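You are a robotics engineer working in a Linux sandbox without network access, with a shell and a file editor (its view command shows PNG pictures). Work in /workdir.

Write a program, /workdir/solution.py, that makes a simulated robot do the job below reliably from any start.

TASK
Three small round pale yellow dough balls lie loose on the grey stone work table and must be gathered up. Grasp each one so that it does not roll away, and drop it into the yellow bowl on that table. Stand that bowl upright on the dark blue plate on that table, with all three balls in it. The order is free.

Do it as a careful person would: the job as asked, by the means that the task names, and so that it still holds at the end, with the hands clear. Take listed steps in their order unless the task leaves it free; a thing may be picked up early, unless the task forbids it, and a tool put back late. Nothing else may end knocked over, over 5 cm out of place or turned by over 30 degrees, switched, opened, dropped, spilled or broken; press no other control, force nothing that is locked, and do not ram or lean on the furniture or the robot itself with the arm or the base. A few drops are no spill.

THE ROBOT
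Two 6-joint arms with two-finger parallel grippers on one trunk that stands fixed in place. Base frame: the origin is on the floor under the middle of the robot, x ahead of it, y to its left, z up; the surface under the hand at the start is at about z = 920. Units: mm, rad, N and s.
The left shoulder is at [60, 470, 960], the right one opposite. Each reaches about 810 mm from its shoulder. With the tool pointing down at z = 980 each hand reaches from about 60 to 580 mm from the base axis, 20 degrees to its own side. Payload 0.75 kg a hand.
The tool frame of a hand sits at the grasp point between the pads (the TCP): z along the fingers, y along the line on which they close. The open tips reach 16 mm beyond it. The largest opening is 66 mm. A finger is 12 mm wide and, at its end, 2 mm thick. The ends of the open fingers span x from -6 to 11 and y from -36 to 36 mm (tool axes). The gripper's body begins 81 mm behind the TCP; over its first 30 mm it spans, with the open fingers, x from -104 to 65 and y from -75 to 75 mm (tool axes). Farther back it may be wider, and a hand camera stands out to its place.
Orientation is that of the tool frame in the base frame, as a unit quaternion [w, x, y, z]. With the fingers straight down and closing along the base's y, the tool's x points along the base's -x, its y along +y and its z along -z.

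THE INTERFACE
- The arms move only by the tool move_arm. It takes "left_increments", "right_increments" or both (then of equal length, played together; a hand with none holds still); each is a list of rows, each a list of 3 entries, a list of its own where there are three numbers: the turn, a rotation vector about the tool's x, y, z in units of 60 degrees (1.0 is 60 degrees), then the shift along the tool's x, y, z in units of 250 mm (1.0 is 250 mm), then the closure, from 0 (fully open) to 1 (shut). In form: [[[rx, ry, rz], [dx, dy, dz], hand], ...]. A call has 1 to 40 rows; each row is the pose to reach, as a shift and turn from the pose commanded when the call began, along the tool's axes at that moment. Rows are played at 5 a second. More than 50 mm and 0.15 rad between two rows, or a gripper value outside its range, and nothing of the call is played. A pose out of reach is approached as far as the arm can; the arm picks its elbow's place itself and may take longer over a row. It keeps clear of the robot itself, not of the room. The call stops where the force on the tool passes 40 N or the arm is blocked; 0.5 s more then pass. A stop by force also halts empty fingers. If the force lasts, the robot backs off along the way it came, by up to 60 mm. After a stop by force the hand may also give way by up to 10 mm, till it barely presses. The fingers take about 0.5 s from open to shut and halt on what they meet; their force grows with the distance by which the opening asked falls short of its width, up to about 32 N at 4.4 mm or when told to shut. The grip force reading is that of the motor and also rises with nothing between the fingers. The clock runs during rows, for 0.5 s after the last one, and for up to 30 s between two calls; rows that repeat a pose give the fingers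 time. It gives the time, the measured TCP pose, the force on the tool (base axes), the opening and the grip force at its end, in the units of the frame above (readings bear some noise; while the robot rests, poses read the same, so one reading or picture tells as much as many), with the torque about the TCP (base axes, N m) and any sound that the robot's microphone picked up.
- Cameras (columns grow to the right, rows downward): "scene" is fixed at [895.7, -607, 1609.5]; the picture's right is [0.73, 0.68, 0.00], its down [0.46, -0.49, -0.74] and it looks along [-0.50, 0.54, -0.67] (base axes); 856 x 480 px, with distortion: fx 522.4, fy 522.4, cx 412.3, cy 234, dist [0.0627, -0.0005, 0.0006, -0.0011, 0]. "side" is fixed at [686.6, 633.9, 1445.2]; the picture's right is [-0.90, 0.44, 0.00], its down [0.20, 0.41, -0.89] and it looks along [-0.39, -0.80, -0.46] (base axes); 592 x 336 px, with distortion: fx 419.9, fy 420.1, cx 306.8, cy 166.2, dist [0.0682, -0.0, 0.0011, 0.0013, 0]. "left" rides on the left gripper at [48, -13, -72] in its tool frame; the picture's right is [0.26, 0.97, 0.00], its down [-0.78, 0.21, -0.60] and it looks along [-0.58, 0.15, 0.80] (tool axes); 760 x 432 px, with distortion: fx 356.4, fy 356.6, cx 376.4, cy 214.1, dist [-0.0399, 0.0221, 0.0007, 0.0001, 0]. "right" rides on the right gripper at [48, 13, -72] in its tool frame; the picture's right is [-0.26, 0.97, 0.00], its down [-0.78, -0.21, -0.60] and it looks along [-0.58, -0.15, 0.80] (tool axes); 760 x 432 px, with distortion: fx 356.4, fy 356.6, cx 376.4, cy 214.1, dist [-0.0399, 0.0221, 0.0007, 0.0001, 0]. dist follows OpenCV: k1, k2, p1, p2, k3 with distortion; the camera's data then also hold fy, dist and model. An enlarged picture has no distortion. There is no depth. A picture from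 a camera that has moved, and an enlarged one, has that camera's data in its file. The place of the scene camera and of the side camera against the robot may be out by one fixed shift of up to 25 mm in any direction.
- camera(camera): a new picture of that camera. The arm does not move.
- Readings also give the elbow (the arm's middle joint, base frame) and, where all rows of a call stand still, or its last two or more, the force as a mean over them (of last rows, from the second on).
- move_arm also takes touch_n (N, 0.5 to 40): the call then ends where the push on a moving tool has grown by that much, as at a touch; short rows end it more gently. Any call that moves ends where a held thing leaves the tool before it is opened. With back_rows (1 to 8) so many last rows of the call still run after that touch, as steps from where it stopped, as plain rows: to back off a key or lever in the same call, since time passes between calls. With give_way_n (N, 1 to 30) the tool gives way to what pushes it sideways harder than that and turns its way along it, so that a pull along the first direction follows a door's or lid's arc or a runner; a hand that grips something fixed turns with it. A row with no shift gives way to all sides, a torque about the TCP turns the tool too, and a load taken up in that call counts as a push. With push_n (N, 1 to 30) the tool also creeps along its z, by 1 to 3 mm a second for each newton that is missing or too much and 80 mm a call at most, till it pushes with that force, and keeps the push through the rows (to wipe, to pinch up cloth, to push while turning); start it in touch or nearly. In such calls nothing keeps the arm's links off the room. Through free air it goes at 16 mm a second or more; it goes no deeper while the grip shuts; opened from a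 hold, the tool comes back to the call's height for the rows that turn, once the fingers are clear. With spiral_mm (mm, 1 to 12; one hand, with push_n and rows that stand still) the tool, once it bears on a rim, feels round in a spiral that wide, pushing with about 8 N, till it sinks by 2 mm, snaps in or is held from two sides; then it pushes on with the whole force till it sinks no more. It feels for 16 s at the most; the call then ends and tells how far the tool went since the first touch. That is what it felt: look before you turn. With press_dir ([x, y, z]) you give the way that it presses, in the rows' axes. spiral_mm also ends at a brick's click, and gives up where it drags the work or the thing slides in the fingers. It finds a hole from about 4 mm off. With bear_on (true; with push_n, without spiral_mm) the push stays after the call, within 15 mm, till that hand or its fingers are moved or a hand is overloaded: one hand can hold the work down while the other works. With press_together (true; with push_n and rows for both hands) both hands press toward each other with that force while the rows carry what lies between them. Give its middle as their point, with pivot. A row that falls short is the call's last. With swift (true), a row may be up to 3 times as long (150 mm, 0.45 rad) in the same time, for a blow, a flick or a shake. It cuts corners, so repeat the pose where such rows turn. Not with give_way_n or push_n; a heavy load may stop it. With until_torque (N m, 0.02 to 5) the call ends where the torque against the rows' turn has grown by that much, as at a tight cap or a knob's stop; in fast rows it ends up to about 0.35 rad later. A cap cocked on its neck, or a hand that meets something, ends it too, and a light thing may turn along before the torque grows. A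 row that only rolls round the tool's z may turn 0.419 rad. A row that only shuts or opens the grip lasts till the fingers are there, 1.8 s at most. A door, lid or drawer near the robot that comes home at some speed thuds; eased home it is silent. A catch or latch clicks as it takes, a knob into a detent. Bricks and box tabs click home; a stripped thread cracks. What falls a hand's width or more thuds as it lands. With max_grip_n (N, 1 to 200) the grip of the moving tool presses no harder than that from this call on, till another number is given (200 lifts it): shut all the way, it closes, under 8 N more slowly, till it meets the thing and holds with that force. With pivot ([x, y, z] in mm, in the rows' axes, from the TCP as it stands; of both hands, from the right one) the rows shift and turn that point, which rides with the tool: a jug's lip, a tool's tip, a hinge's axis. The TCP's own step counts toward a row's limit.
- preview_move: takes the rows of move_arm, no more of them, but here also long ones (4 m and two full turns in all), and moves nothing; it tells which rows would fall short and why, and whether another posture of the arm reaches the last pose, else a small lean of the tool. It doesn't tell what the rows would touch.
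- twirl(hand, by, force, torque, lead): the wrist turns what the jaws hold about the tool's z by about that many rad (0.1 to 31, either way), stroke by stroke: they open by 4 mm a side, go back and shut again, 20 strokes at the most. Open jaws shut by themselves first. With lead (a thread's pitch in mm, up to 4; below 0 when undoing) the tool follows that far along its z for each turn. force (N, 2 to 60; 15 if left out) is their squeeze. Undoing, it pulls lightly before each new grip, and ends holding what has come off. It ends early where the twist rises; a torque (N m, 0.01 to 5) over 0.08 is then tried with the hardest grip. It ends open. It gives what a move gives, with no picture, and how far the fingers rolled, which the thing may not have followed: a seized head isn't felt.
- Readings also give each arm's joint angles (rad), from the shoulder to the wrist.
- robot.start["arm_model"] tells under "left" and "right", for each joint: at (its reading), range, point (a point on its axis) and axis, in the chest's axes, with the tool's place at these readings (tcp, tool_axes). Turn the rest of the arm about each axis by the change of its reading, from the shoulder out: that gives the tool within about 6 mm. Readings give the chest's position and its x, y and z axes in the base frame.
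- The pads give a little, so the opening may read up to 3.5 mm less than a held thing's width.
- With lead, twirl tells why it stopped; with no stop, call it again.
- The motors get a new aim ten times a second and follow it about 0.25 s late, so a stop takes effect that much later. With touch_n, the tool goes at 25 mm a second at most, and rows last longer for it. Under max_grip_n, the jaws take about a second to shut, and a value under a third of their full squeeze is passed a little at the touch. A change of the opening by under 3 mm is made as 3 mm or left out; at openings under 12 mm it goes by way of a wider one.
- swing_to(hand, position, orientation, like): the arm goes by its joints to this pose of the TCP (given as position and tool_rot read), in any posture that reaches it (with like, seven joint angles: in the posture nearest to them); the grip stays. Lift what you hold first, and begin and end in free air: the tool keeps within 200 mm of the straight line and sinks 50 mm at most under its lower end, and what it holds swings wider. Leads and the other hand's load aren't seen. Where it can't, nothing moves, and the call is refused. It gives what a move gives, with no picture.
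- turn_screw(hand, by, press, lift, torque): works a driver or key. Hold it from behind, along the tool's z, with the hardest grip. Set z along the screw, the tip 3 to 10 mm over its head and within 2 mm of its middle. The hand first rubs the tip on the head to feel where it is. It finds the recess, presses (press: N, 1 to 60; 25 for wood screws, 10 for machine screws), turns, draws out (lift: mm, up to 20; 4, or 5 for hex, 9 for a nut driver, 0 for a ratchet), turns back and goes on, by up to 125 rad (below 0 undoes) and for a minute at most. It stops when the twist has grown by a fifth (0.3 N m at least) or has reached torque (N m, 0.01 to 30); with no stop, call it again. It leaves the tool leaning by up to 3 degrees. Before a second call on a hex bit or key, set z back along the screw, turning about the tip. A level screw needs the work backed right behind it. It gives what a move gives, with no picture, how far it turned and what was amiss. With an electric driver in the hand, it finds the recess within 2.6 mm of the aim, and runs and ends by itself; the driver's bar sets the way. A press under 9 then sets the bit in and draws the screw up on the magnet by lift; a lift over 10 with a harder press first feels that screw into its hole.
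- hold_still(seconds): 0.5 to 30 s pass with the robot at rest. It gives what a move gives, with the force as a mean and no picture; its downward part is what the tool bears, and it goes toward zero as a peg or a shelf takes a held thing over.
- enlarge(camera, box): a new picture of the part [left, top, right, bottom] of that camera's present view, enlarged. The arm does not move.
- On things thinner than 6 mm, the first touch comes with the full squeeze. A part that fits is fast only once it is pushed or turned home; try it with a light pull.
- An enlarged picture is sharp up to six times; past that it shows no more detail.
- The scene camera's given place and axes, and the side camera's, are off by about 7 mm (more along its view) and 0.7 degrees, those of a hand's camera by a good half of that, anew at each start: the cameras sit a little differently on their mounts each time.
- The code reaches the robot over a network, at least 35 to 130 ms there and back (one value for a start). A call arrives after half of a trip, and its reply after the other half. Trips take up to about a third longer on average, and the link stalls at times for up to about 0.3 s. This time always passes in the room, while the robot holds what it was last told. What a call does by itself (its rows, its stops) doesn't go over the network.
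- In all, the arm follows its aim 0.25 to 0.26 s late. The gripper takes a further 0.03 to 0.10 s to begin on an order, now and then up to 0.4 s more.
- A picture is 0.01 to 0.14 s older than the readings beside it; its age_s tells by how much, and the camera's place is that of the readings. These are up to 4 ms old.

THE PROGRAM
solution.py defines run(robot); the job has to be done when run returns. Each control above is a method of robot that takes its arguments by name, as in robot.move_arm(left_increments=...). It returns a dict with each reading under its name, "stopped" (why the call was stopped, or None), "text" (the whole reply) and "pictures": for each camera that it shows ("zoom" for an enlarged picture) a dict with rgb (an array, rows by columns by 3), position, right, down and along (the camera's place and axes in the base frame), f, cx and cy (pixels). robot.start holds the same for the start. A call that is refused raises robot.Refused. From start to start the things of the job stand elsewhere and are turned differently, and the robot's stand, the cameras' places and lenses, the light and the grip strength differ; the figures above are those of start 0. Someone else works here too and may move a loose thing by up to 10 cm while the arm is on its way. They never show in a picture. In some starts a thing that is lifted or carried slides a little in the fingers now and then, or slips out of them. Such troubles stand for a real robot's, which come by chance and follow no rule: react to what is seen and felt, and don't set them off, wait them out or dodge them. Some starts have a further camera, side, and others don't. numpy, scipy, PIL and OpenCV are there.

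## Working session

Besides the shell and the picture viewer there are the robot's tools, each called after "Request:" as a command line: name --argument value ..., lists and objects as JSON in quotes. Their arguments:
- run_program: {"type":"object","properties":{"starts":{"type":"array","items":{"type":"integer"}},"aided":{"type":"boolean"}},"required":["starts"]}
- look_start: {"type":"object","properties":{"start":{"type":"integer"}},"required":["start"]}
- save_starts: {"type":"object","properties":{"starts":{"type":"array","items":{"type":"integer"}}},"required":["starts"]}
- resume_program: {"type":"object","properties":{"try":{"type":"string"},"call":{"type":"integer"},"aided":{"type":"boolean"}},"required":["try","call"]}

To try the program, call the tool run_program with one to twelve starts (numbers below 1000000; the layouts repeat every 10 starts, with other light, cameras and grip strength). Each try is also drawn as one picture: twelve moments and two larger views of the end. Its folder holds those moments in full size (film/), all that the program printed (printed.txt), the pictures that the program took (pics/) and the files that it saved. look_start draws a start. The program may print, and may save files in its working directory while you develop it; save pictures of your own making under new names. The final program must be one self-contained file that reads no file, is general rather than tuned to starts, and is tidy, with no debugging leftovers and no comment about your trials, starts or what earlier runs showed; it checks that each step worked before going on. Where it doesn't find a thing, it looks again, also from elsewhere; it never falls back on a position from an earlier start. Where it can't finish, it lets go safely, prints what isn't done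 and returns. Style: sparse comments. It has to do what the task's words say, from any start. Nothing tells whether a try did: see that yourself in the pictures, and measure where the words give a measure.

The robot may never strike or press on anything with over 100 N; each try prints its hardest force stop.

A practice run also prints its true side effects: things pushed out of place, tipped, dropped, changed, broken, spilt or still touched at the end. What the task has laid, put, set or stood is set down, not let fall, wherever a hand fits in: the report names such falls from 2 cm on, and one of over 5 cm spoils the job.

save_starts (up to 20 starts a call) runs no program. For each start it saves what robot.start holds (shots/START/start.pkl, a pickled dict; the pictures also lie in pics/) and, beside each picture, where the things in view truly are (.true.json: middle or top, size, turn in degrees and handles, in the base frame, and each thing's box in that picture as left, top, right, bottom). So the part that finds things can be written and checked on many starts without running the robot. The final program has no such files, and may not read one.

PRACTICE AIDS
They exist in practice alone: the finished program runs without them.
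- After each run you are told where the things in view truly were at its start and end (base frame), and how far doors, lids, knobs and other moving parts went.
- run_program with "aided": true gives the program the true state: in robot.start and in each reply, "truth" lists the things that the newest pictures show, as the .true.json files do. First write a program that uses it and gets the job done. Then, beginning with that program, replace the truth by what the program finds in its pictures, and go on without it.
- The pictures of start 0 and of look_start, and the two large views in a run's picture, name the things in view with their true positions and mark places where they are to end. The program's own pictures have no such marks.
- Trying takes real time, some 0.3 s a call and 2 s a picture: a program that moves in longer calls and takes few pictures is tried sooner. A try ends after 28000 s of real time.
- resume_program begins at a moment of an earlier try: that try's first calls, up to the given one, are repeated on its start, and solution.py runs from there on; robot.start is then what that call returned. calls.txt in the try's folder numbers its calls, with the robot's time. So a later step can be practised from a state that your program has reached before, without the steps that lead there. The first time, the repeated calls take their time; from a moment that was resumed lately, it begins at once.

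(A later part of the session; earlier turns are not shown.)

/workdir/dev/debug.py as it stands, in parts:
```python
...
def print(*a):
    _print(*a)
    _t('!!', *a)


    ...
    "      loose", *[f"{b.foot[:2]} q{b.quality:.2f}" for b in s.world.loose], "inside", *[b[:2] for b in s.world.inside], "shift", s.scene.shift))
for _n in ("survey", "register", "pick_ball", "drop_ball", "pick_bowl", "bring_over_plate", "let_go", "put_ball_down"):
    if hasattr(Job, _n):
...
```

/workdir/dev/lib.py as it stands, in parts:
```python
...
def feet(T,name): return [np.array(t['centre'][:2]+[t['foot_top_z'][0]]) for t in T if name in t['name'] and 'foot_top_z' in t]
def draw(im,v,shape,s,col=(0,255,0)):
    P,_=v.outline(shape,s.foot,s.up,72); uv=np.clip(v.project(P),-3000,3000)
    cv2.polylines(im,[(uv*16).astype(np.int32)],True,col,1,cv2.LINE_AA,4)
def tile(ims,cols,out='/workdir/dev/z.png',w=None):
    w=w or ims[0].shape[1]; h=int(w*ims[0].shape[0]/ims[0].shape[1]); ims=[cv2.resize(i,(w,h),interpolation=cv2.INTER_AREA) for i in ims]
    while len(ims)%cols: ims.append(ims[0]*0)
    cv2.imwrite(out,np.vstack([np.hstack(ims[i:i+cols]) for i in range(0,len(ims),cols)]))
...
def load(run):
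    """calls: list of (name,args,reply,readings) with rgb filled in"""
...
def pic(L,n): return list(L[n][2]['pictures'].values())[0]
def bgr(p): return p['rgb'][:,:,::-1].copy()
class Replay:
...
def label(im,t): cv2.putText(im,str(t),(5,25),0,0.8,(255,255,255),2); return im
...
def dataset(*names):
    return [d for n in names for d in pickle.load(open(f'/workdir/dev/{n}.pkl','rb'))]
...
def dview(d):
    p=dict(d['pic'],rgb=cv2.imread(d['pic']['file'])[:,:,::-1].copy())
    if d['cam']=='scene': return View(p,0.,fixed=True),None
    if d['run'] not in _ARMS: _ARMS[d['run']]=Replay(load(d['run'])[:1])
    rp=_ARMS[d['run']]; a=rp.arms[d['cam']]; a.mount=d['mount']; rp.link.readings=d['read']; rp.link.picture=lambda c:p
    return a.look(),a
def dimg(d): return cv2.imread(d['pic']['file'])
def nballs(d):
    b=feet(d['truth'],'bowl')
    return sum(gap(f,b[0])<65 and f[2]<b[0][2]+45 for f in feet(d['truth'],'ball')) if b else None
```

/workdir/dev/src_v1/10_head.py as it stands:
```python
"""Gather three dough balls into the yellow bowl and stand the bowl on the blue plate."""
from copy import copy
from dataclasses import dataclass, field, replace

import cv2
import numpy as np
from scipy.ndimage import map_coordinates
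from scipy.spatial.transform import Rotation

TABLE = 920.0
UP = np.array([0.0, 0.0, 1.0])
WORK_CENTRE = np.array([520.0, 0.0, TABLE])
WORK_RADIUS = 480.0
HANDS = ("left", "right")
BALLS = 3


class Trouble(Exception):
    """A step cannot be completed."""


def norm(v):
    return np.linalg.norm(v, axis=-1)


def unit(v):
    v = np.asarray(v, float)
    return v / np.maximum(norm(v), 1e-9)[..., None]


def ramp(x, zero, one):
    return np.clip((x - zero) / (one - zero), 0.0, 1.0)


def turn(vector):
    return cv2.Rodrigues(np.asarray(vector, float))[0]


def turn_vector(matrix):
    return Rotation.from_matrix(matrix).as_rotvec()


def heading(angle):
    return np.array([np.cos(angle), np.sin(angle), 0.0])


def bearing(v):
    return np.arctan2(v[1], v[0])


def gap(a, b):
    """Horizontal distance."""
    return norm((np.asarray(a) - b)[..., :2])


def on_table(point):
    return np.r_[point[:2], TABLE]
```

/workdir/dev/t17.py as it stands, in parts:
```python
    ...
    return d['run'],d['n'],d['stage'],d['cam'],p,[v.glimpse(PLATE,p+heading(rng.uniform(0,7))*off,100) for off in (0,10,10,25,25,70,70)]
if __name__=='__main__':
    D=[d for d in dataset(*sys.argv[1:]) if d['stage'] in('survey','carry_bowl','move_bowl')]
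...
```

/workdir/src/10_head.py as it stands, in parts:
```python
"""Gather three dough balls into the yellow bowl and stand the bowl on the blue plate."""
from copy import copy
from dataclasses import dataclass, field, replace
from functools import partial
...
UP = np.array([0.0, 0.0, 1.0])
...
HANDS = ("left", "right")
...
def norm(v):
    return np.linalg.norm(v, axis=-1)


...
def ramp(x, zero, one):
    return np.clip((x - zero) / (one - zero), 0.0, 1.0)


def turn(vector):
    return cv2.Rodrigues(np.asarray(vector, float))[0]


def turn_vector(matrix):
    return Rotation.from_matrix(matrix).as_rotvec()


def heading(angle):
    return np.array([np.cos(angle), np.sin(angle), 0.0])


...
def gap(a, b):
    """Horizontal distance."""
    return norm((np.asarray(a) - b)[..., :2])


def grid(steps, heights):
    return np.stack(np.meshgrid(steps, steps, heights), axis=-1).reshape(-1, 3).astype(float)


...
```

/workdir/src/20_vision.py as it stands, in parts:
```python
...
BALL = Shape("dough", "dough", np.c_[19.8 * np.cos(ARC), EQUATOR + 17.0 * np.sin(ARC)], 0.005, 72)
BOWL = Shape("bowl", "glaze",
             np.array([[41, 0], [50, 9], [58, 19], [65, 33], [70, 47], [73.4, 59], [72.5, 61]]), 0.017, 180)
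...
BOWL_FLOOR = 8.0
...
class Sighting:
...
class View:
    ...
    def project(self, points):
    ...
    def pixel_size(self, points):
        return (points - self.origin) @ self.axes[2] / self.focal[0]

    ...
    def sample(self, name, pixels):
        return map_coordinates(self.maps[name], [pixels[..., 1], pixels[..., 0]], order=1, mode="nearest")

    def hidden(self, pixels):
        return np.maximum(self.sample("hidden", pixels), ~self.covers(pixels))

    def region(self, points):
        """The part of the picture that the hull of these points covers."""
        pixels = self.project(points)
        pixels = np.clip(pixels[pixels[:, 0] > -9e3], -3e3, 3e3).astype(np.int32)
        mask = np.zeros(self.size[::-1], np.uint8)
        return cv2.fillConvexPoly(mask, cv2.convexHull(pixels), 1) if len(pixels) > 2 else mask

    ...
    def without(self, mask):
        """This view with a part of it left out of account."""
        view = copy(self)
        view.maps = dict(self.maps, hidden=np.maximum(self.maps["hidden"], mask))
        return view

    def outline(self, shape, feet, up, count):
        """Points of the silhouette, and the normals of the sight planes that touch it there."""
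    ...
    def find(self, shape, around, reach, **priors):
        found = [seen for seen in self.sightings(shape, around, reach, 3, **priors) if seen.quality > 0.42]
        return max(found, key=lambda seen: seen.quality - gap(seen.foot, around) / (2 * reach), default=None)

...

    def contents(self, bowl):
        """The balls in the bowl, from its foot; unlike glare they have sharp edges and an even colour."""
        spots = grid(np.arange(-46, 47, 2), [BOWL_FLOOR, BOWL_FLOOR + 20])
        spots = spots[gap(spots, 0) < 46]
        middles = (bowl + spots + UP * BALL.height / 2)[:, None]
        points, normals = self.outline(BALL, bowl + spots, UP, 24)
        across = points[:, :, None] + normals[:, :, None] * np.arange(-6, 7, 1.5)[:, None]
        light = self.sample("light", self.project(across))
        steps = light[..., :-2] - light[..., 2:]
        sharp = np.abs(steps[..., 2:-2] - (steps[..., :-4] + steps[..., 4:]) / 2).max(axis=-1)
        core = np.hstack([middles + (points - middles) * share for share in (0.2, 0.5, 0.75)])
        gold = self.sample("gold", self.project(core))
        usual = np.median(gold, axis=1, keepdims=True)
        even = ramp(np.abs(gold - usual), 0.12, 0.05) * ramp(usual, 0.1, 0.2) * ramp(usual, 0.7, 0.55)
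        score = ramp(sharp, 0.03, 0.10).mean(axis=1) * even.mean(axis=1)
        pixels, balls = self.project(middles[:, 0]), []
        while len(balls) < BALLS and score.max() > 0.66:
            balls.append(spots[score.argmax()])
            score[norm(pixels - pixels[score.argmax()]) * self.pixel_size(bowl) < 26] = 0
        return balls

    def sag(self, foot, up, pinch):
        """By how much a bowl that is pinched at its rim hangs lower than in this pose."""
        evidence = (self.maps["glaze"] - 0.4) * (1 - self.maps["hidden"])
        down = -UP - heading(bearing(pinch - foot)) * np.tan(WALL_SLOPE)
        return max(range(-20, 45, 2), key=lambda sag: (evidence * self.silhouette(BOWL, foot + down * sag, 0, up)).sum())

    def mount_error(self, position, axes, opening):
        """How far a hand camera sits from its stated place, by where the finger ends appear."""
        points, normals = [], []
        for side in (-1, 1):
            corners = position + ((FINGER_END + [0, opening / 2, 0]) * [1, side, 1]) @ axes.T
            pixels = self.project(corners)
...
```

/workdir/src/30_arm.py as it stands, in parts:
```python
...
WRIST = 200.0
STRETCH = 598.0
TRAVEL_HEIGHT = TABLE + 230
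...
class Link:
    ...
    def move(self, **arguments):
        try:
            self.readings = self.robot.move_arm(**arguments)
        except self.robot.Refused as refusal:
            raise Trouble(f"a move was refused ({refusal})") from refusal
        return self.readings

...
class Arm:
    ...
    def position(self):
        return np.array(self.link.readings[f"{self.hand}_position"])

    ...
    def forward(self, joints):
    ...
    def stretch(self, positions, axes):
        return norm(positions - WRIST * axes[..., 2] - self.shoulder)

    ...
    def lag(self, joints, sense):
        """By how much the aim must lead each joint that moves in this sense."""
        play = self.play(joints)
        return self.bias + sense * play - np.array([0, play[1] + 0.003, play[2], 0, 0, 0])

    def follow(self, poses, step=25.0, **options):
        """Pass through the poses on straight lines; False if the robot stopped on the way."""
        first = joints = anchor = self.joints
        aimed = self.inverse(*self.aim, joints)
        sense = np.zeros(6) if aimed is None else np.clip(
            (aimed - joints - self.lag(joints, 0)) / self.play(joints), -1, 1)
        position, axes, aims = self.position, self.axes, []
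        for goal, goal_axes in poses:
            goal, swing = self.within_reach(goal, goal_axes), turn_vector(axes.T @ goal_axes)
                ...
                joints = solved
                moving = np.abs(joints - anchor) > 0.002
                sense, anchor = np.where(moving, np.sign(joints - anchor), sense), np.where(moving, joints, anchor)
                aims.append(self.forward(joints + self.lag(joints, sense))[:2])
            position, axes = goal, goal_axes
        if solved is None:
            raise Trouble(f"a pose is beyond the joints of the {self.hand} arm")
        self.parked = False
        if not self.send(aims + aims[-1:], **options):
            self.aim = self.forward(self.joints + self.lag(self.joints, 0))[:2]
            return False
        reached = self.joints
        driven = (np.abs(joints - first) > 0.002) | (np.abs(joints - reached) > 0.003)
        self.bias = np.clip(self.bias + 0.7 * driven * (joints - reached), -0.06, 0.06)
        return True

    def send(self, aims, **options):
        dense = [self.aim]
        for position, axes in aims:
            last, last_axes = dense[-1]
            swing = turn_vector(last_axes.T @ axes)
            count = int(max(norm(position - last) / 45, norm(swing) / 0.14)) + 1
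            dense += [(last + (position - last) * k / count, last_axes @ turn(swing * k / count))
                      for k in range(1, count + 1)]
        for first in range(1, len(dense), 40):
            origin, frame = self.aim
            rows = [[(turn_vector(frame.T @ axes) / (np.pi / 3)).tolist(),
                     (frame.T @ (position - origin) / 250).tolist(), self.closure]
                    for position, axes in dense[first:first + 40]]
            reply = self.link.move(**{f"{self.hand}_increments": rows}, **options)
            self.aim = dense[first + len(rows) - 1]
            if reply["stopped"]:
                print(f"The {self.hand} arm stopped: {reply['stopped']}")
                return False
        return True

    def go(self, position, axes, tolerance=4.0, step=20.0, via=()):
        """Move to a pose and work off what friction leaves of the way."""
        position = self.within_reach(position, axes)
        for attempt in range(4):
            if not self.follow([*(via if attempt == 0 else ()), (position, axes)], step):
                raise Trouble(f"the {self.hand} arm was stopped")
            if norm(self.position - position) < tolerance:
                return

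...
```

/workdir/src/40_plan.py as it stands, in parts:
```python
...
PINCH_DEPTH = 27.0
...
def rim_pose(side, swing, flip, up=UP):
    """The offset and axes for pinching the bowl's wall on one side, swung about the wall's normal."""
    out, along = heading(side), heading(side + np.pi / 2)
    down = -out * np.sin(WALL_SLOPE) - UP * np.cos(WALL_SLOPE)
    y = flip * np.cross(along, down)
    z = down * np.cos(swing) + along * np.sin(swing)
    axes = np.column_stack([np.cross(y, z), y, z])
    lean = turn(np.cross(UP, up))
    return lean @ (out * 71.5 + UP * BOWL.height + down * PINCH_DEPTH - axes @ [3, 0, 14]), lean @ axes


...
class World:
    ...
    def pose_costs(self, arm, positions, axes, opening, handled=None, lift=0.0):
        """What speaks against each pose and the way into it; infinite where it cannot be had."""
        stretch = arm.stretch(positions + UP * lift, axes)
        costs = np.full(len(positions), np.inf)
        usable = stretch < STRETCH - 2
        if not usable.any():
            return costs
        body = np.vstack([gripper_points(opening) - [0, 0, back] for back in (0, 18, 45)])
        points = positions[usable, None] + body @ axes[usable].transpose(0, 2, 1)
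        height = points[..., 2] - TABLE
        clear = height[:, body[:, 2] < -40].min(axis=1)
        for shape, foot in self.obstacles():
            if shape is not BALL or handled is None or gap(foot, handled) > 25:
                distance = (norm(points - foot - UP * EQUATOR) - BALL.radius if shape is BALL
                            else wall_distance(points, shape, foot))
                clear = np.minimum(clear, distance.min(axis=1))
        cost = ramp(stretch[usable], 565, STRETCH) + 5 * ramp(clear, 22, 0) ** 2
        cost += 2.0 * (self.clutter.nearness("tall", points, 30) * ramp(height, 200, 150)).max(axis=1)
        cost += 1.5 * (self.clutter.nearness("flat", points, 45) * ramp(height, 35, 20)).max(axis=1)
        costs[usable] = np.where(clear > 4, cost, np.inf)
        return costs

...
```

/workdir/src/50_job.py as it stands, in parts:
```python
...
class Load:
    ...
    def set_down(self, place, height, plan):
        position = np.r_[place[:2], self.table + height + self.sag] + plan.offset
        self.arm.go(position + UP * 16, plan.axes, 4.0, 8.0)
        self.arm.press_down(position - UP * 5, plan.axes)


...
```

View /workdir/runs/008_start8/film.png

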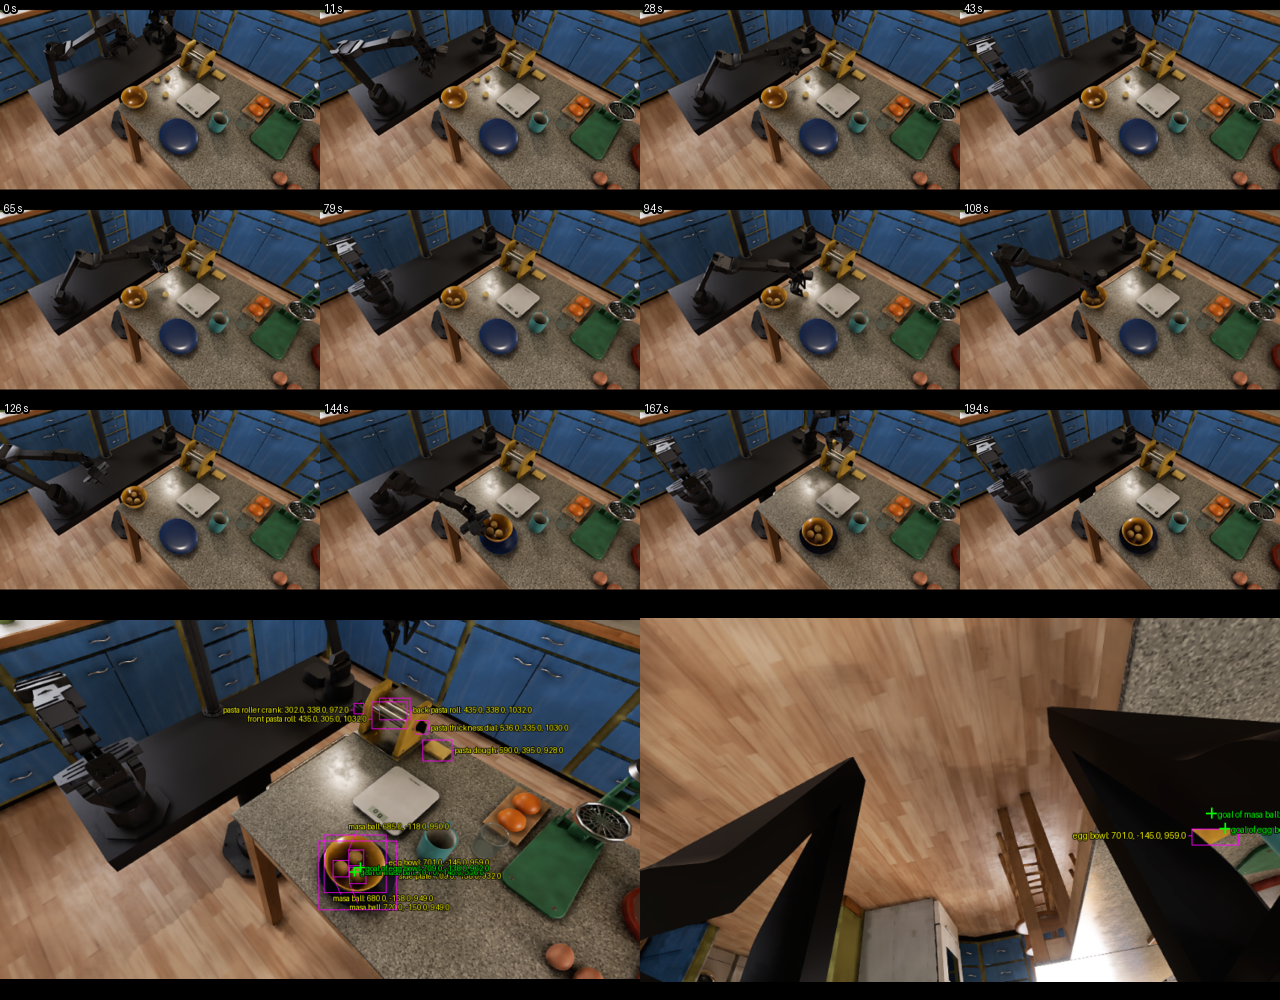

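```bash
cd /workdir/dev && python3 - <<'E'
from lib import *
L=load('008_start8'); rp=Replay(L); a=rp.arms['right']
for n in range(95,105):
    name,args,o,last=L[n]; rp.link.readings=last
    print(n,name,len(args.get('right_increments',[])),a.position,'F',last['right_force'],'stretch %.0f'%a.stretch(a.position,a.axes),last['right_joint angles'],[(t['centre'],t.get('tilt')) for t in o.get('truth') or [] if 'bowl' in t['name']])
print(np.array([r[1] for r in L[101][1]['right_increments']])*250)
print(L[101][2]['text'][-900:])
# force reading against stretch, all runs
R=[]
for run in sorted(os.listdir('../runs')):
    if not re.match('00[678]',run): continue
    L=pickle.load(open(f'../runs/{run}/log.pkl','rb'))
    for name,args,o in L[1:]:
        if name=='move_arm':
            for h in HANDS:
                if h+'_increments' in args:
                    rp.link.readings=o; a=rp.arms[h]; R.append((a.stretch(a.position,a.axes),norm(o[h+'_force']),a.position[2]))
R=np.array(R)
for lo in (400,500,540,560,570,580,585,590,595,600):
    m=(R[:,0]>=lo)&(R[:,0]<{400:500,500:540,540:560,560:570,570:580}.get(lo,lo+5))
    if m.any(): print(lo,m.sum(),np.percentile(R[m,1],[50,90,100]))
E
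cd ..; for s in 6 2 7; do cut -c1-190 runs/008_start$s/trace.txt | sed -n '/pick_bowl/,/let_go/p' | grep -v camera | grep 'sag\|glimpse\|opening\|!!'; done
```

```text
95 move_arm 7 [ 377.8 -234.  1005.2] F [0.2, -0.3, -14.2] stretch 355 [0.709, -0.19, 0.0, 2.084, -0.222, 0.681, 0.942] [([370.0, -166.0, 985.0], 3)]
96 camera 0 [ 377.8 -234.  1005.2] F [0.2, -0.3, -14.2] stretch 355 [0.709, -0.19, 0.0, 2.084, -0.222, 0.681, 0.942] [([370.0, -166.0, 985.0], 3)]
97 camera 0 [ 377.8 -234.  1005.2] F [0.2, -0.3, -14.2] stretch 355 [0.709, -0.19, 0.0, 2.084, -0.222, 0.681, 0.942] [([370.0, -166.0, 985.0], 3)]
98 move_arm 24 [ 680.5 -205.3 1013.7] F [-33.5, -15.4, -12.9] stretch 588 [0.447, 0.773, 0.0, 0.684, -0.176, 1.016, 0.885] [([694.0, -141.0, 998.0], 5)]
99 move_arm 2 [ 681.2 -206.1 1025.3] F [0.0, 0.0, -8.9] stretch 590 [0.443, 0.775, 0.0, 0.642, -0.166, 1.042, 0.883] [([695.0, -141.0, 1012.0], 6)]
100 camera 0 [ 681.2 -206.1 1025.3] F [0.0, 0.0, -8.9] stretch 590 [0.443, 0.775, 0.0, 0.642, -0.166, 1.042, 0.883] [([695.0, -142.0, 1012.0], 6)]
101 move_arm 5 [ 680.1 -208.1 1004.4] F [0.5, 1.0, -0.3] stretch 585 [0.443, 0.768, 0.0, 0.721, -0.18, 0.993, 0.89] [([694.0, -144.0, 989.0], 5)]
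102 move_arm 2 [ 679.7 -207.7  994.8] F [29.1, 15.2, 5.7] stretch 582 [0.443, 0.764, 0.0, 0.756, -0.18, 0.963, 0.894] [([701.0, -145.0, 959.0], 0)]
103 move_arm 6 [ 641.7 -215.3 1041.7] F [25.9, 12.4, 4.5] stretch 562 [0.463, 0.565, 0.0, 0.956, -0.195, 0.951, 0.922] [([701.0, -145.0, 959.0], 0)]
104 move_arm 2 [ 641.3 -215.3 1041.6] F [-7.7, -4.8, -5.2] stretch 562 [0.463, 0.567, 0.0, 0.955, -0.194, 0.956, 0.922] [([701.0, -145.0, 959.0], 0)]
[[  6.7  -5.7   8.4]
 [ 10.8  -8.9  13.7]
 [ 15.  -12.   19.1]
 [ 19.1 -15.2  24.5]
 [ 19.1 -15.2  24.5]]
 [0.092, -0.002, 0.996, -0.002]
left_force: [-0.3, -0.2, 1.0]
left_torque: [-0.02, -0.01, 0.03]
left_width: 65.9
left_grasp_force: 0.1
left_joint angles: [-0.009, -0.435, 0.0, 1.653, 0.003, 1.74, -0.005]
left_elbow: [-12.1, 469.1, 1257.2]
right_position: [680.1, -208.1, 1004.4]
right_tool_rot: [0.308, 0.188, 0.923, 0.132]
right_force: [0.5, 1.0, -0.3]
right_torque: [-0.42, 0.18, -0.03]
right_width: 4.7
right_grasp_force: 20.2
right_joint angles: [0.443, 0.768, 0.0, 0.721, -0.18, 0.993, 0.89]
right_elbow: [287.0, -362.0, 1135.1]
right joints allow a turn about the tool's z of: [2.094, -3.84]
chest position: [0.2, 0.0, 960.0]
chest axes: [[1.0, 0.0, -0.0001], [0.0, 1.0, 0.0], [0.0001, 0.0, 1.0]]
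stops so far: 1, the hardest at 40 N
stopped in row 3 (right hand): the force on the tool passed its limit at 40 N (the readings are from after the stop); the commanded pose is now the measured one
400 366 [13.1 16.  22.9]
500 282 [17.2 22.8 27.1]
540 403 [19.3 26.3 34.5]
560 257 [22.4 28.9 33.4]
570 123 [27.6 32.1 34.6]
580 80 [27.4 32.5 34.7]
585 57 [29.6 34.9 39.1]
590 20 [31.9 34.9 36.2]
595 136 [31.6 34.4 35.8]
600 4 [24.4 30.1 30.5]
   #86 right opening (30.0,) {} -> 30.0 grip 0.2
      glimpse hand bowl [354.8 -64.4 919.9] d [ 2.3  8.8 -0.1] q 0.97 sup 0.39 lean 2 err [-1.2 -4.4 -0.1]
      glimpse hand bowl [357.3 -64.9 920.9] d [ 2.5 -0.5  0.9] q 0.86 sup 0.34 lean 1 err [ 1.3 -4.9  0.9]
      glimpse hand bowl [359.  -64.9 920.9] d [1.6 0.  0.9] q 0.75 sup 0.30 lean 0 err [ 3.  -4.9  0.9]
   #94 right opening (0,) {} -> 2.9 grip 33.0
      sag 0.0 firm 22 pose [359.1 -62.9 959.2] err [13.1 -0.9  1.2] [([346.0, -62.0, 990.0], 1)]
      glimpse scene plate [ 563.3 -180.2  920. ] d [-0.2  0.8  0. ] q 0.94 sup 0.94 lean 1 err [ 1.3 -0.2  0. ]
      sag 0.0 firm 22 pose [ 564.2 -181.   973. ] err [12.2 -5.   3. ] [([552.0, -176.0, 1004.0], 2)]
      glimpse hand plate [ 561. -184.  920.] d [-2.3 -3.9  0. ] q 0.00 sup 0.14 lean 0 err [-1. -4.  0.]
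   #84 right opening (30.0,) {} -> 30.0 grip 0.2
      glimpse hand bowl [355.1  10.3 919.7] d [ 1.8  0.7 -0.3] q 1.00 sup 0.84 lean 1 err [-3.9 -4.7 -0.3]
      glimpse hand bowl [357.4  12.9 919.9] d [ 2.3  2.7 -0.1] q 1.00 sup 0.62 lean 2 err [-1.6 -2.1 -0.1]
      glimpse hand bowl [359.7  15.8 919.2] d [ 2.3  2.9 -0.8] q 1.00 sup 0.50 lean 2 err [ 0.7  0.8 -0.8]
   #92 right opening (0,) {} -> 2.7 grip 33.3
      sag 0.0 firm -6 pose [360.6  15.1 963.7] err [ 2.6 -2.9  1.7] [([358.0, 18.0, 997.0], 3)]
      glimpse scene plate [ 581.2 -143.3  920. ] d [ 0.2 -0.   0. ] q 0.90 sup 0.86 lean 1 err [-1.8 -0.3  0. ]
      sag 1.5 firm -6 pose [ 581.6 -144.1  969.5] err [ 1.6 -1.1  0.5] [([580.0, -143.0, 1003.0], 2)]
      glimpse hand plate [ 581. -143.  920.] d [-0.2  0.3  0. ] q 0.00 sup 0.13 lean 0 err [-2.  0.  0.]
   #88 right opening (30.0,) {} -> 29.6 grip 0.1
      glimpse hand bowl [ 317.4 -106.7  921.4] d [-7.5  1.9  1.4] q 0.89 sup 0.87 lean 1 err [-4.6 -1.7  1.4]
      glimpse hand bowl [ 319.2 -105.   919.6] d [ 1.8  1.7 -0.4] q 1.00 sup 0.62 lean 1 err [-2.8  0.  -0.4]
      glimpse hand bowl [ 320.3 -104.1  918.9] d [ 1.1  0.9 -1.1] q 1.00 sup 0.45 lean 1 err [-1.7  0.9 -1.1]
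   #96 right opening (0,) {} -> 4.9 grip 32.8
      sag 0.0 firm -8 pose [ 320.7 -103.3  958.2] err [-2.3  3.7  0.2] [([323.0, -107.0, 994.0], 3)]
      glimpse scene plate [ 540.  -243.2  920. ] d [-0.4 -0.1  0. ] q 0.84 sup 0.83 lean 5 err [ 0.  -0.2  0. ]
      sag 0.0 firm -8 pose [ 540.  -243.   972.2] err [0.  4.  0.2] [([540.0, -247.0, 1008.0], 3)]
      glimpse hand plate [ 536.2 -242.3  920.1] d [-3.8  0.9  0.1] q 0.00 sup 0.11 lean 0 err [-3.8  0.7  0.1]
```

```bash
cd /workdir; grep -rhoE "stopped in row[^|]*" runs/*/printed.txt runs/*/calls.txt | sed 's/[0-9]\+/N/g' | sort | uniq -c; cut -c1-170 runs/008_start6/trace.txt | sed -n '/pick_bowl/,/let_go/p'; cd dev; cat > t20.py <<'E'
from lib import *
ims=[]
for run in sys.argv[1:]:
    L=load(run); rp=Replay(L)
    k=[n for n in range(1,len(L)) if L[n][0]=='camera' and L[n][1]['camera']!='scene' and L[n][3][L[n][1]['camera']+'_width']<33 and not 30.5<L[n][3][L[n][1]['camera']+'_width']]
    for n in k[:6]:
        im=bgr(pic(L,n)); ims.append(label(im,f'{run[9:]} {n}'))
        print(run,n,[(t['centre'],t.get('tilt'),t.get('turn')) for t in L[n][2].get('truth') or [] if 'bowl' in t['name']])
    ims+=[ims[0]*0]*(-len(ims)%6)
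tile(ims,6,w=330)
E
python3 t20.py 008_start6 008_start8 008_start2 008_start7
```

```text
      1 stopped in row N (right hand): the force on the tool passed its limit at N N (the readings are from after the stop); the commanded pose is now the measured one
== pick_bowl after #84 t=133
   #85 right go [ 293.2 -153.7 1150. ] miss [-1.   0.6  0. ] 0.4deg tilt 10 w 66.0 F [ 2.4  4.4 -4.6]
   #86 right opening (30.0,) {} -> 30.0 grip 0.2
   #87 right go [ 331.8 -183.7 1087.5] miss [ 3.6 -1.1 -0.6] 0.3deg tilt 18 w 30.0 F [12.8 11.5  7.9]
      #88 camera {'camera': 'right'}
      glimpse hand bowl [354.8 -64.4 919.9] d [ 2.3  8.8 -0.1] q 0.97 sup 0.39 lean 2 err [-1.2 -4.4 -0.1]
   #89 right go [ 356.2 -154.3 1035.1] miss [ 1.2 -1.4 -0.5] 0.2deg tilt 18 w 30.0 F [2.4 1.  6.4]
      #90 camera {'camera': 'right'}
      glimpse hand bowl [357.3 -64.9 920.9] d [ 2.5 -0.5  0.9] q 0.86 sup 0.34 lean 1 err [ 1.3 -4.9  0.9]
   #91 right go [ 372.3 -144.  1009.4] miss [-1.5  0.1  0.2] 0.3deg tilt 18 w 30.0 F [-12.2  -9.5  -3.8]
      #92 camera {'camera': 'right'}
      glimpse hand bowl [359.  -64.9 920.9] d [1.6 0.  0.9] q 0.75 sup 0.30 lean 0 err [ 3.  -4.9  0.9]
   #93 right go [ 372.  -131.2  969.5] miss [ 0.7  0.1 -0.6] 0.4deg tilt 18 w 30.0 F [2.5 0.5 6.6]
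   #94 right opening (0,) {} -> 2.9 grip 33.0
      #95 camera {'camera': 'right'}
== bring_over_plate after #95 t=146 
   #97 right go [ 372.5 -129.7 1010.6] miss [ 0.   0.7 -2.7] 0.4deg tilt 18 w 2.9 F [ 8.2  5.4 -6.5]
      #98 camera {'camera': 'right'}
      sag 0.0 firm 22 pose [359.1 -62.9 959.2] err [13.1 -0.9  1.2] [([346.0, -62.0, 990.0], 1)]
      #99 camera {'camera': 'scene'}
      glimpse scene plate [ 563.3 -180.2  920. ] d [-0.2  0.8  0. ] q 0.94 sup 0.94 lean 1 err [ 1.3 -0.2  0. ]
   #100 right go [ 548.6 -246.1 1020.6] miss [ 0.8 -0.6  1.3] 0.4deg tilt 18 w 2.9 F [-24.4  -8.1 -13.2]
      #101 camera {'camera': 'right'}
      sag 0.0 firm 22 pose [ 564.2 -181.   973. ] err [12.2 -5.   3. ] [([552.0, -176.0, 1004.0], 2)]
      glimpse hand plate [ 561. -184.  920.] d [-2.3 -3.9  0. ] q 0.00 sup 0.14 lean 0 err [-1. -4.  0.]
== set_down after #101 t=154   
   #102 right go [ 547.  -248.8  995.6] miss [-0.6  0.3 -3.3] 0.8deg tilt 18 w 2.9 F [27.7 10.4  1.2]
== let_go after #104 t=158
008_start6 88 [([356.0, -60.0, 950.0], 0, None)]
008_start6 90 [([356.0, -60.0, 950.0], 0, None)]
008_start6 92 [([356.0, -60.0, 950.0], 0, None)]
008_start6 95 [([346.0, -62.0, 953.0], 3, None)]
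008_start6 98 [([346.0, -62.0, 990.0], 1, None)]
008_start6 101 [([552.0, -176.0, 1004.0], 2, None)]
008_start8 87 [([381.0, -162.0, 950.0], 0, None)]
008_start8 89 [([381.0, -162.0, 950.0], 0, None)]
008_start8 91 [([381.0, -162.0, 950.0], 0, None)]
008_start8 94 [([372.0, -165.0, 951.0], 1, None)]
008_start8 96 [([370.0, -166.0, 985.0], 3, None)]
008_start8 100 [([695.0, -142.0, 1012.0], 6, None)]
008_start2 86 [([359.0, 15.0, 950.0], 0, None)]
008_start2 88 [([359.0, 15.0, 950.0], 0, None)]
008_start2 90 [([359.0, 15.0, 950.0], 0, None)]
008_start2 93 [([357.0, 19.0, 952.0], 2, None)]
008_start2 96 [([358.0, 18.0, 997.0], 3, None)]
008_start2 99 [([580.0, -143.0, 1003.0], 2, None)]
008_start7 90 [([322.0, -105.0, 950.0], 0, None)]
008_start7 92 [([322.0, -105.0, 950.0], 0, None)]
008_start7 94 [([322.0, -105.0, 950.0], 0, None)]
008_start7 97 [([323.0, -108.0, 953.0], 3, None)]
008_start7 100 [([323.0, -107.0, 994.0], 3, None)]
008_start7 103 [([540.0, -247.0, 1008.0], 3, None)]
```

View /workdir/dev/z.png

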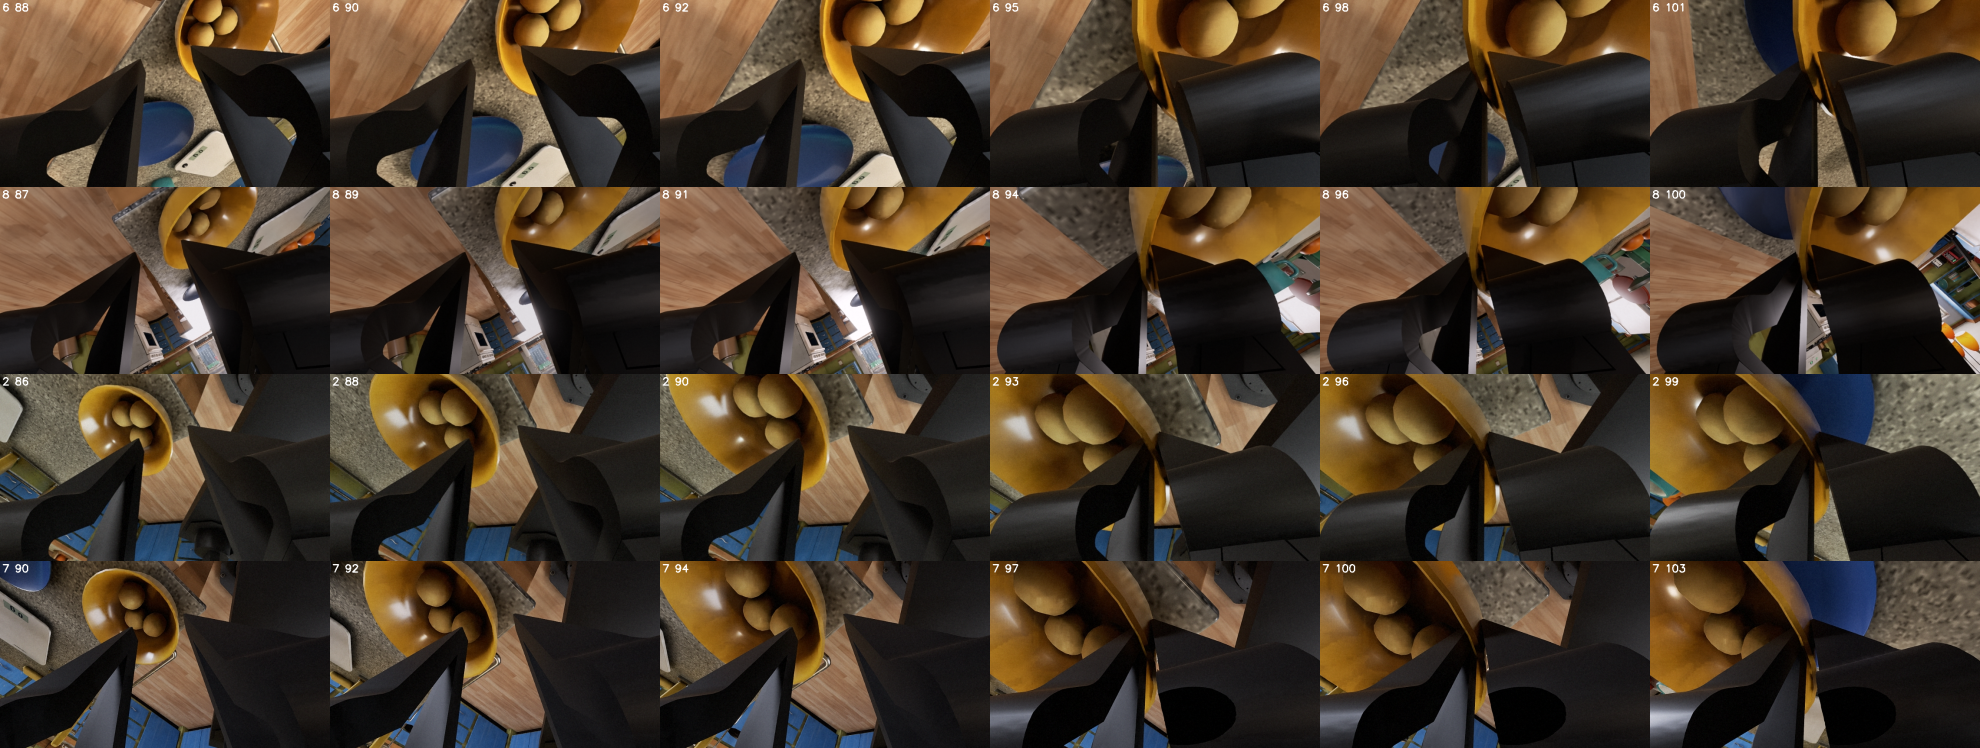

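```bash
cd /workdir && cat > dev/ed.py <<'E'
def sub(p, *pairs):
    p='/workdir/'+p; s=open(p).read()
    for a,b in pairs:
        assert s.count(a)==1,(p,a,s.count(a))
        s=s.replace(a,b)
    open(p,'w').write(s)
def between(p,a,b,new):
    p='/workdir/'+p; s=open(p).read(); i=s.index(a); j=s.index(b,i) if b else len(s)
    open(p,'w').write(s[:i]+new+s[j:])
E
cd dev && python3 - <<'E'
from ed import *
A='src/30_arm.py'
sub(A,('STRETCH = 598.0','STRETCH = 595.0'),
('''        if not self.send(aims + aims[-1:], **options):
            self.aim = self.forward(self.joints + self.lag(self.joints, 0))[:2]
            return False
''','''        if not self.send(aims + aims[-1:]):
            return False
'''),
('def follow(self, poses, step=25.0, **options):','def follow(self, poses, step=25.0):'))
between(A,'    def send(','    def go(','''    def send(self, aims, **options):
        """Play the aims as rows; False if the robot stopped for good."""
        retries = 4
        while aims:
            dense = [self.aim]
            for position, axes in aims:
                last, last_axes = dense[-1]
                swing = turn_vector(last_axes.T @ axes)
                count = int(max(norm(position - last) / 45, norm(swing) / 0.14)) + 1
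                dense += [(last + (position - last) * k / count, last_axes @ turn(swing * k / count))
                          for k in range(1, count + 1)]
            (origin, frame), batch, before = self.aim, dense[1:41], self.position
            rows = [[(turn_vector(frame.T @ axes) / (np.pi / 3)).tolist(),
                     (frame.T @ (position - origin) / 250).tolist(), self.closure] for position, axes in batch]
            stop = self.link.move(**{f"{self.hand}_increments": rows}, **options)["stopped"]
            self.aim, aims = batch[-1], dense[41:]
            if stop:
                self.aim = self.position, self.axes
                # Near full stretch the joints' friction alone can read as a push.
                doubtful = "force" in stop and self.stretch(*self.aim) > 550 and norm(self.position - before) > 2
                if not (doubtful and retries):
                    print(f"The {self.hand} arm stopped: {stop}")
                    return False
                passed = np.argmin([norm(position - self.position) for position, _ in batch])
                aims, retries = dense[min(passed + 2, len(batch)):], retries - 1
        return True

''')
sub('src/40_plan.py',
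('cost = ramp(stretch[usable], 565, STRETCH)','cost = 1.6 * ramp(stretch[usable], 550, STRETCH)'),
('''    return lean @ (out * 71.5 + UP * BOWL.height + down * PINCH_DEPTH - axes @ [3, 0, 14]), lean @ axes
''','''    tips = out * 71.5 + UP * BOWL.height + down * 5 + z * (PINCH_DEPTH - 5) / np.cos(swing)
    return lean @ (tips - axes @ [3, 0, 14]), lean @ axes
'''))
sub('src/50_job.py',
('''        self.arm.go(position + UP * 16, plan.axes, 4.0, 8.0)
''','''        with suppress(Trouble):
            self.arm.go(position + UP * 16, plan.axes, 4.0, 8.0)
'''))
sub('src/10_head.py',('from copy import copy\n','from contextlib import suppress\nfrom copy import copy\n'))
between('src/20_vision.py','    def contents(','    def sag(','''    def contents(self, bowl):
        """The balls in the bowl, from its foot; unlike glare they have sharp edges and an even colour."""
        mouth = self.region(bowl + UP * BOWL.height + [heading(angle) * 67 for angle in np.arange(0, 6.3, 0.2)])
        view = self.without(1 - mouth)
        view.maps["hidden"] = 1.0 - mouth

        def share(values, points):
            shown = 1 - view.hidden(view.project(points))
            return (values * shown).sum(axis=1) / np.maximum(shown.sum(axis=1), 0.55 * shown.shape[1])

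        spots = grid(np.arange(-46, 47, 2), [BOWL_FLOOR, BOWL_FLOOR + 20])
        spots = spots[gap(spots, 0) < 46]
        middles = (bowl + spots + UP * BALL.height / 2)[:, None]
        points, normals = self.outline(BALL, bowl + spots, UP, 24)
        across = points[:, :, None] + normals[:, :, None] * np.arange(-6, 7, 1.5)[:, None]
        light = self.sample("light", self.project(across))
        steps = light[..., :-2] - light[..., 2:]
        sharp = np.abs(steps[..., 2:-2] - (steps[..., :-4] + steps[..., 4:]) / 2).max(axis=-1)
        core = np.hstack([middles + (points - middles) * part for part in (0.2, 0.5, 0.75)])
        gold = self.sample("gold", self.project(core))
        usual = np.percentile(gold, 35, axis=1, keepdims=True)
        even = ramp(np.abs(gold - usual), 0.12, 0.05) * ramp(usual, 0.1, 0.2) * ramp(usual, 0.7, 0.55)
        score = share(ramp(sharp, 0.03, 0.10), points) * share(even, core)
        pixels, balls = self.project(middles[:, 0]), []
        self.scores = []
        while len(balls) < 4 and score.max() > 0.0:
            balls.append(spots[score.argmax()])
            self.scores.append(score.max())
            score[norm(pixels - pixels[score.argmax()]) * self.pixel_size(bowl) < 26] = 0
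        return balls

''')
E
python3 mkset.py 008 set2.pkl; cat > t13.py <<'E'
from lib import *
from multiprocessing import Pool
def one(d):
    v,a=dview(d); s=v.find(BOWL,feet(d['truth'],'bowl')[0],60)
    if s is None: return None
    o=v.contents(s.foot); return d,s,o,v.scores+[0]*4
if __name__=='__main__':
  D=[d for d in dataset(*sys.argv[1:]) if d['stage'] in('survey','register') and d['cam']!='scene' and feet(d['truth'],'bowl')]
  ims=[];P=[];N=[]
  with Pool(2) as p: R=[r for r in p.map(one,D) if r]
  for d,s,o,sc in R:
    k=nballs(d); v,a=dview(d); P+=sc[:k]; N+=sc[k:4]
    if min(sc[:k]+[1])<0.72 or max(sc[k:])>0.56:
        print(d['run'],d['n'],k,np.array(sc[:4])*100)
        im=dimg(d)
        for f,q in zip(o,sc): draw(im,v,BALL,Sighting(f+s.foot,UP,0),(0,255,0) if q>.66 else (0,0,255))
        c=v.project((s.foot+UP*40)[None])[0]
        ims.append(label(cv2.resize(cv2.getRectSubPix(im,(240,240),tuple(map(float,c))),(360,360)),f"{d['run'][9:]} {d['n']} {k}"))
  print(np.sort(P)[:15]*100,np.sort(N)[-15:]*100,len(P),len(N))
  if ims: tile(ims[:15],5)
E
python3 t13.py set1 set2
```

```text
162
Counter({(False, 'pick_ball'): 61, (False, 'survey'): 29, (True, 'survey'): 20, (False, 'pick_bowl'): 16, (True, 'drop_ball'): 12, (False, 'drop_ball'): 12, (False, 'bring_over_plate'): 8, (True, 'bring_over_plate'): 4})
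007_start7 73 2 [79.7 56.8 17.9 17. ]
008_start8 112 3 [15.9 14.   6.3  5.7]
008_start8 116 3 [22.  13.6  7.3  1.7]
008_start8 118 3 [82.3 35.1 26.7 26.3]
008_start8 123 3 [89.7 83.2 63.2 21.3]
008_start8 125 3 [72.  51.9 19.2 14.9]
[ 6.3  7.3 13.6 14.  15.9 19.2 22.  26.7 35.1 51.9 56.8 63.2 72.  74.2 74.9] [46.5 46.9 47.9 48.3 48.5 48.7 48.9 49.1 49.3 51.  51.1 51.2 52.6 52.9 55. ] 173 239
```

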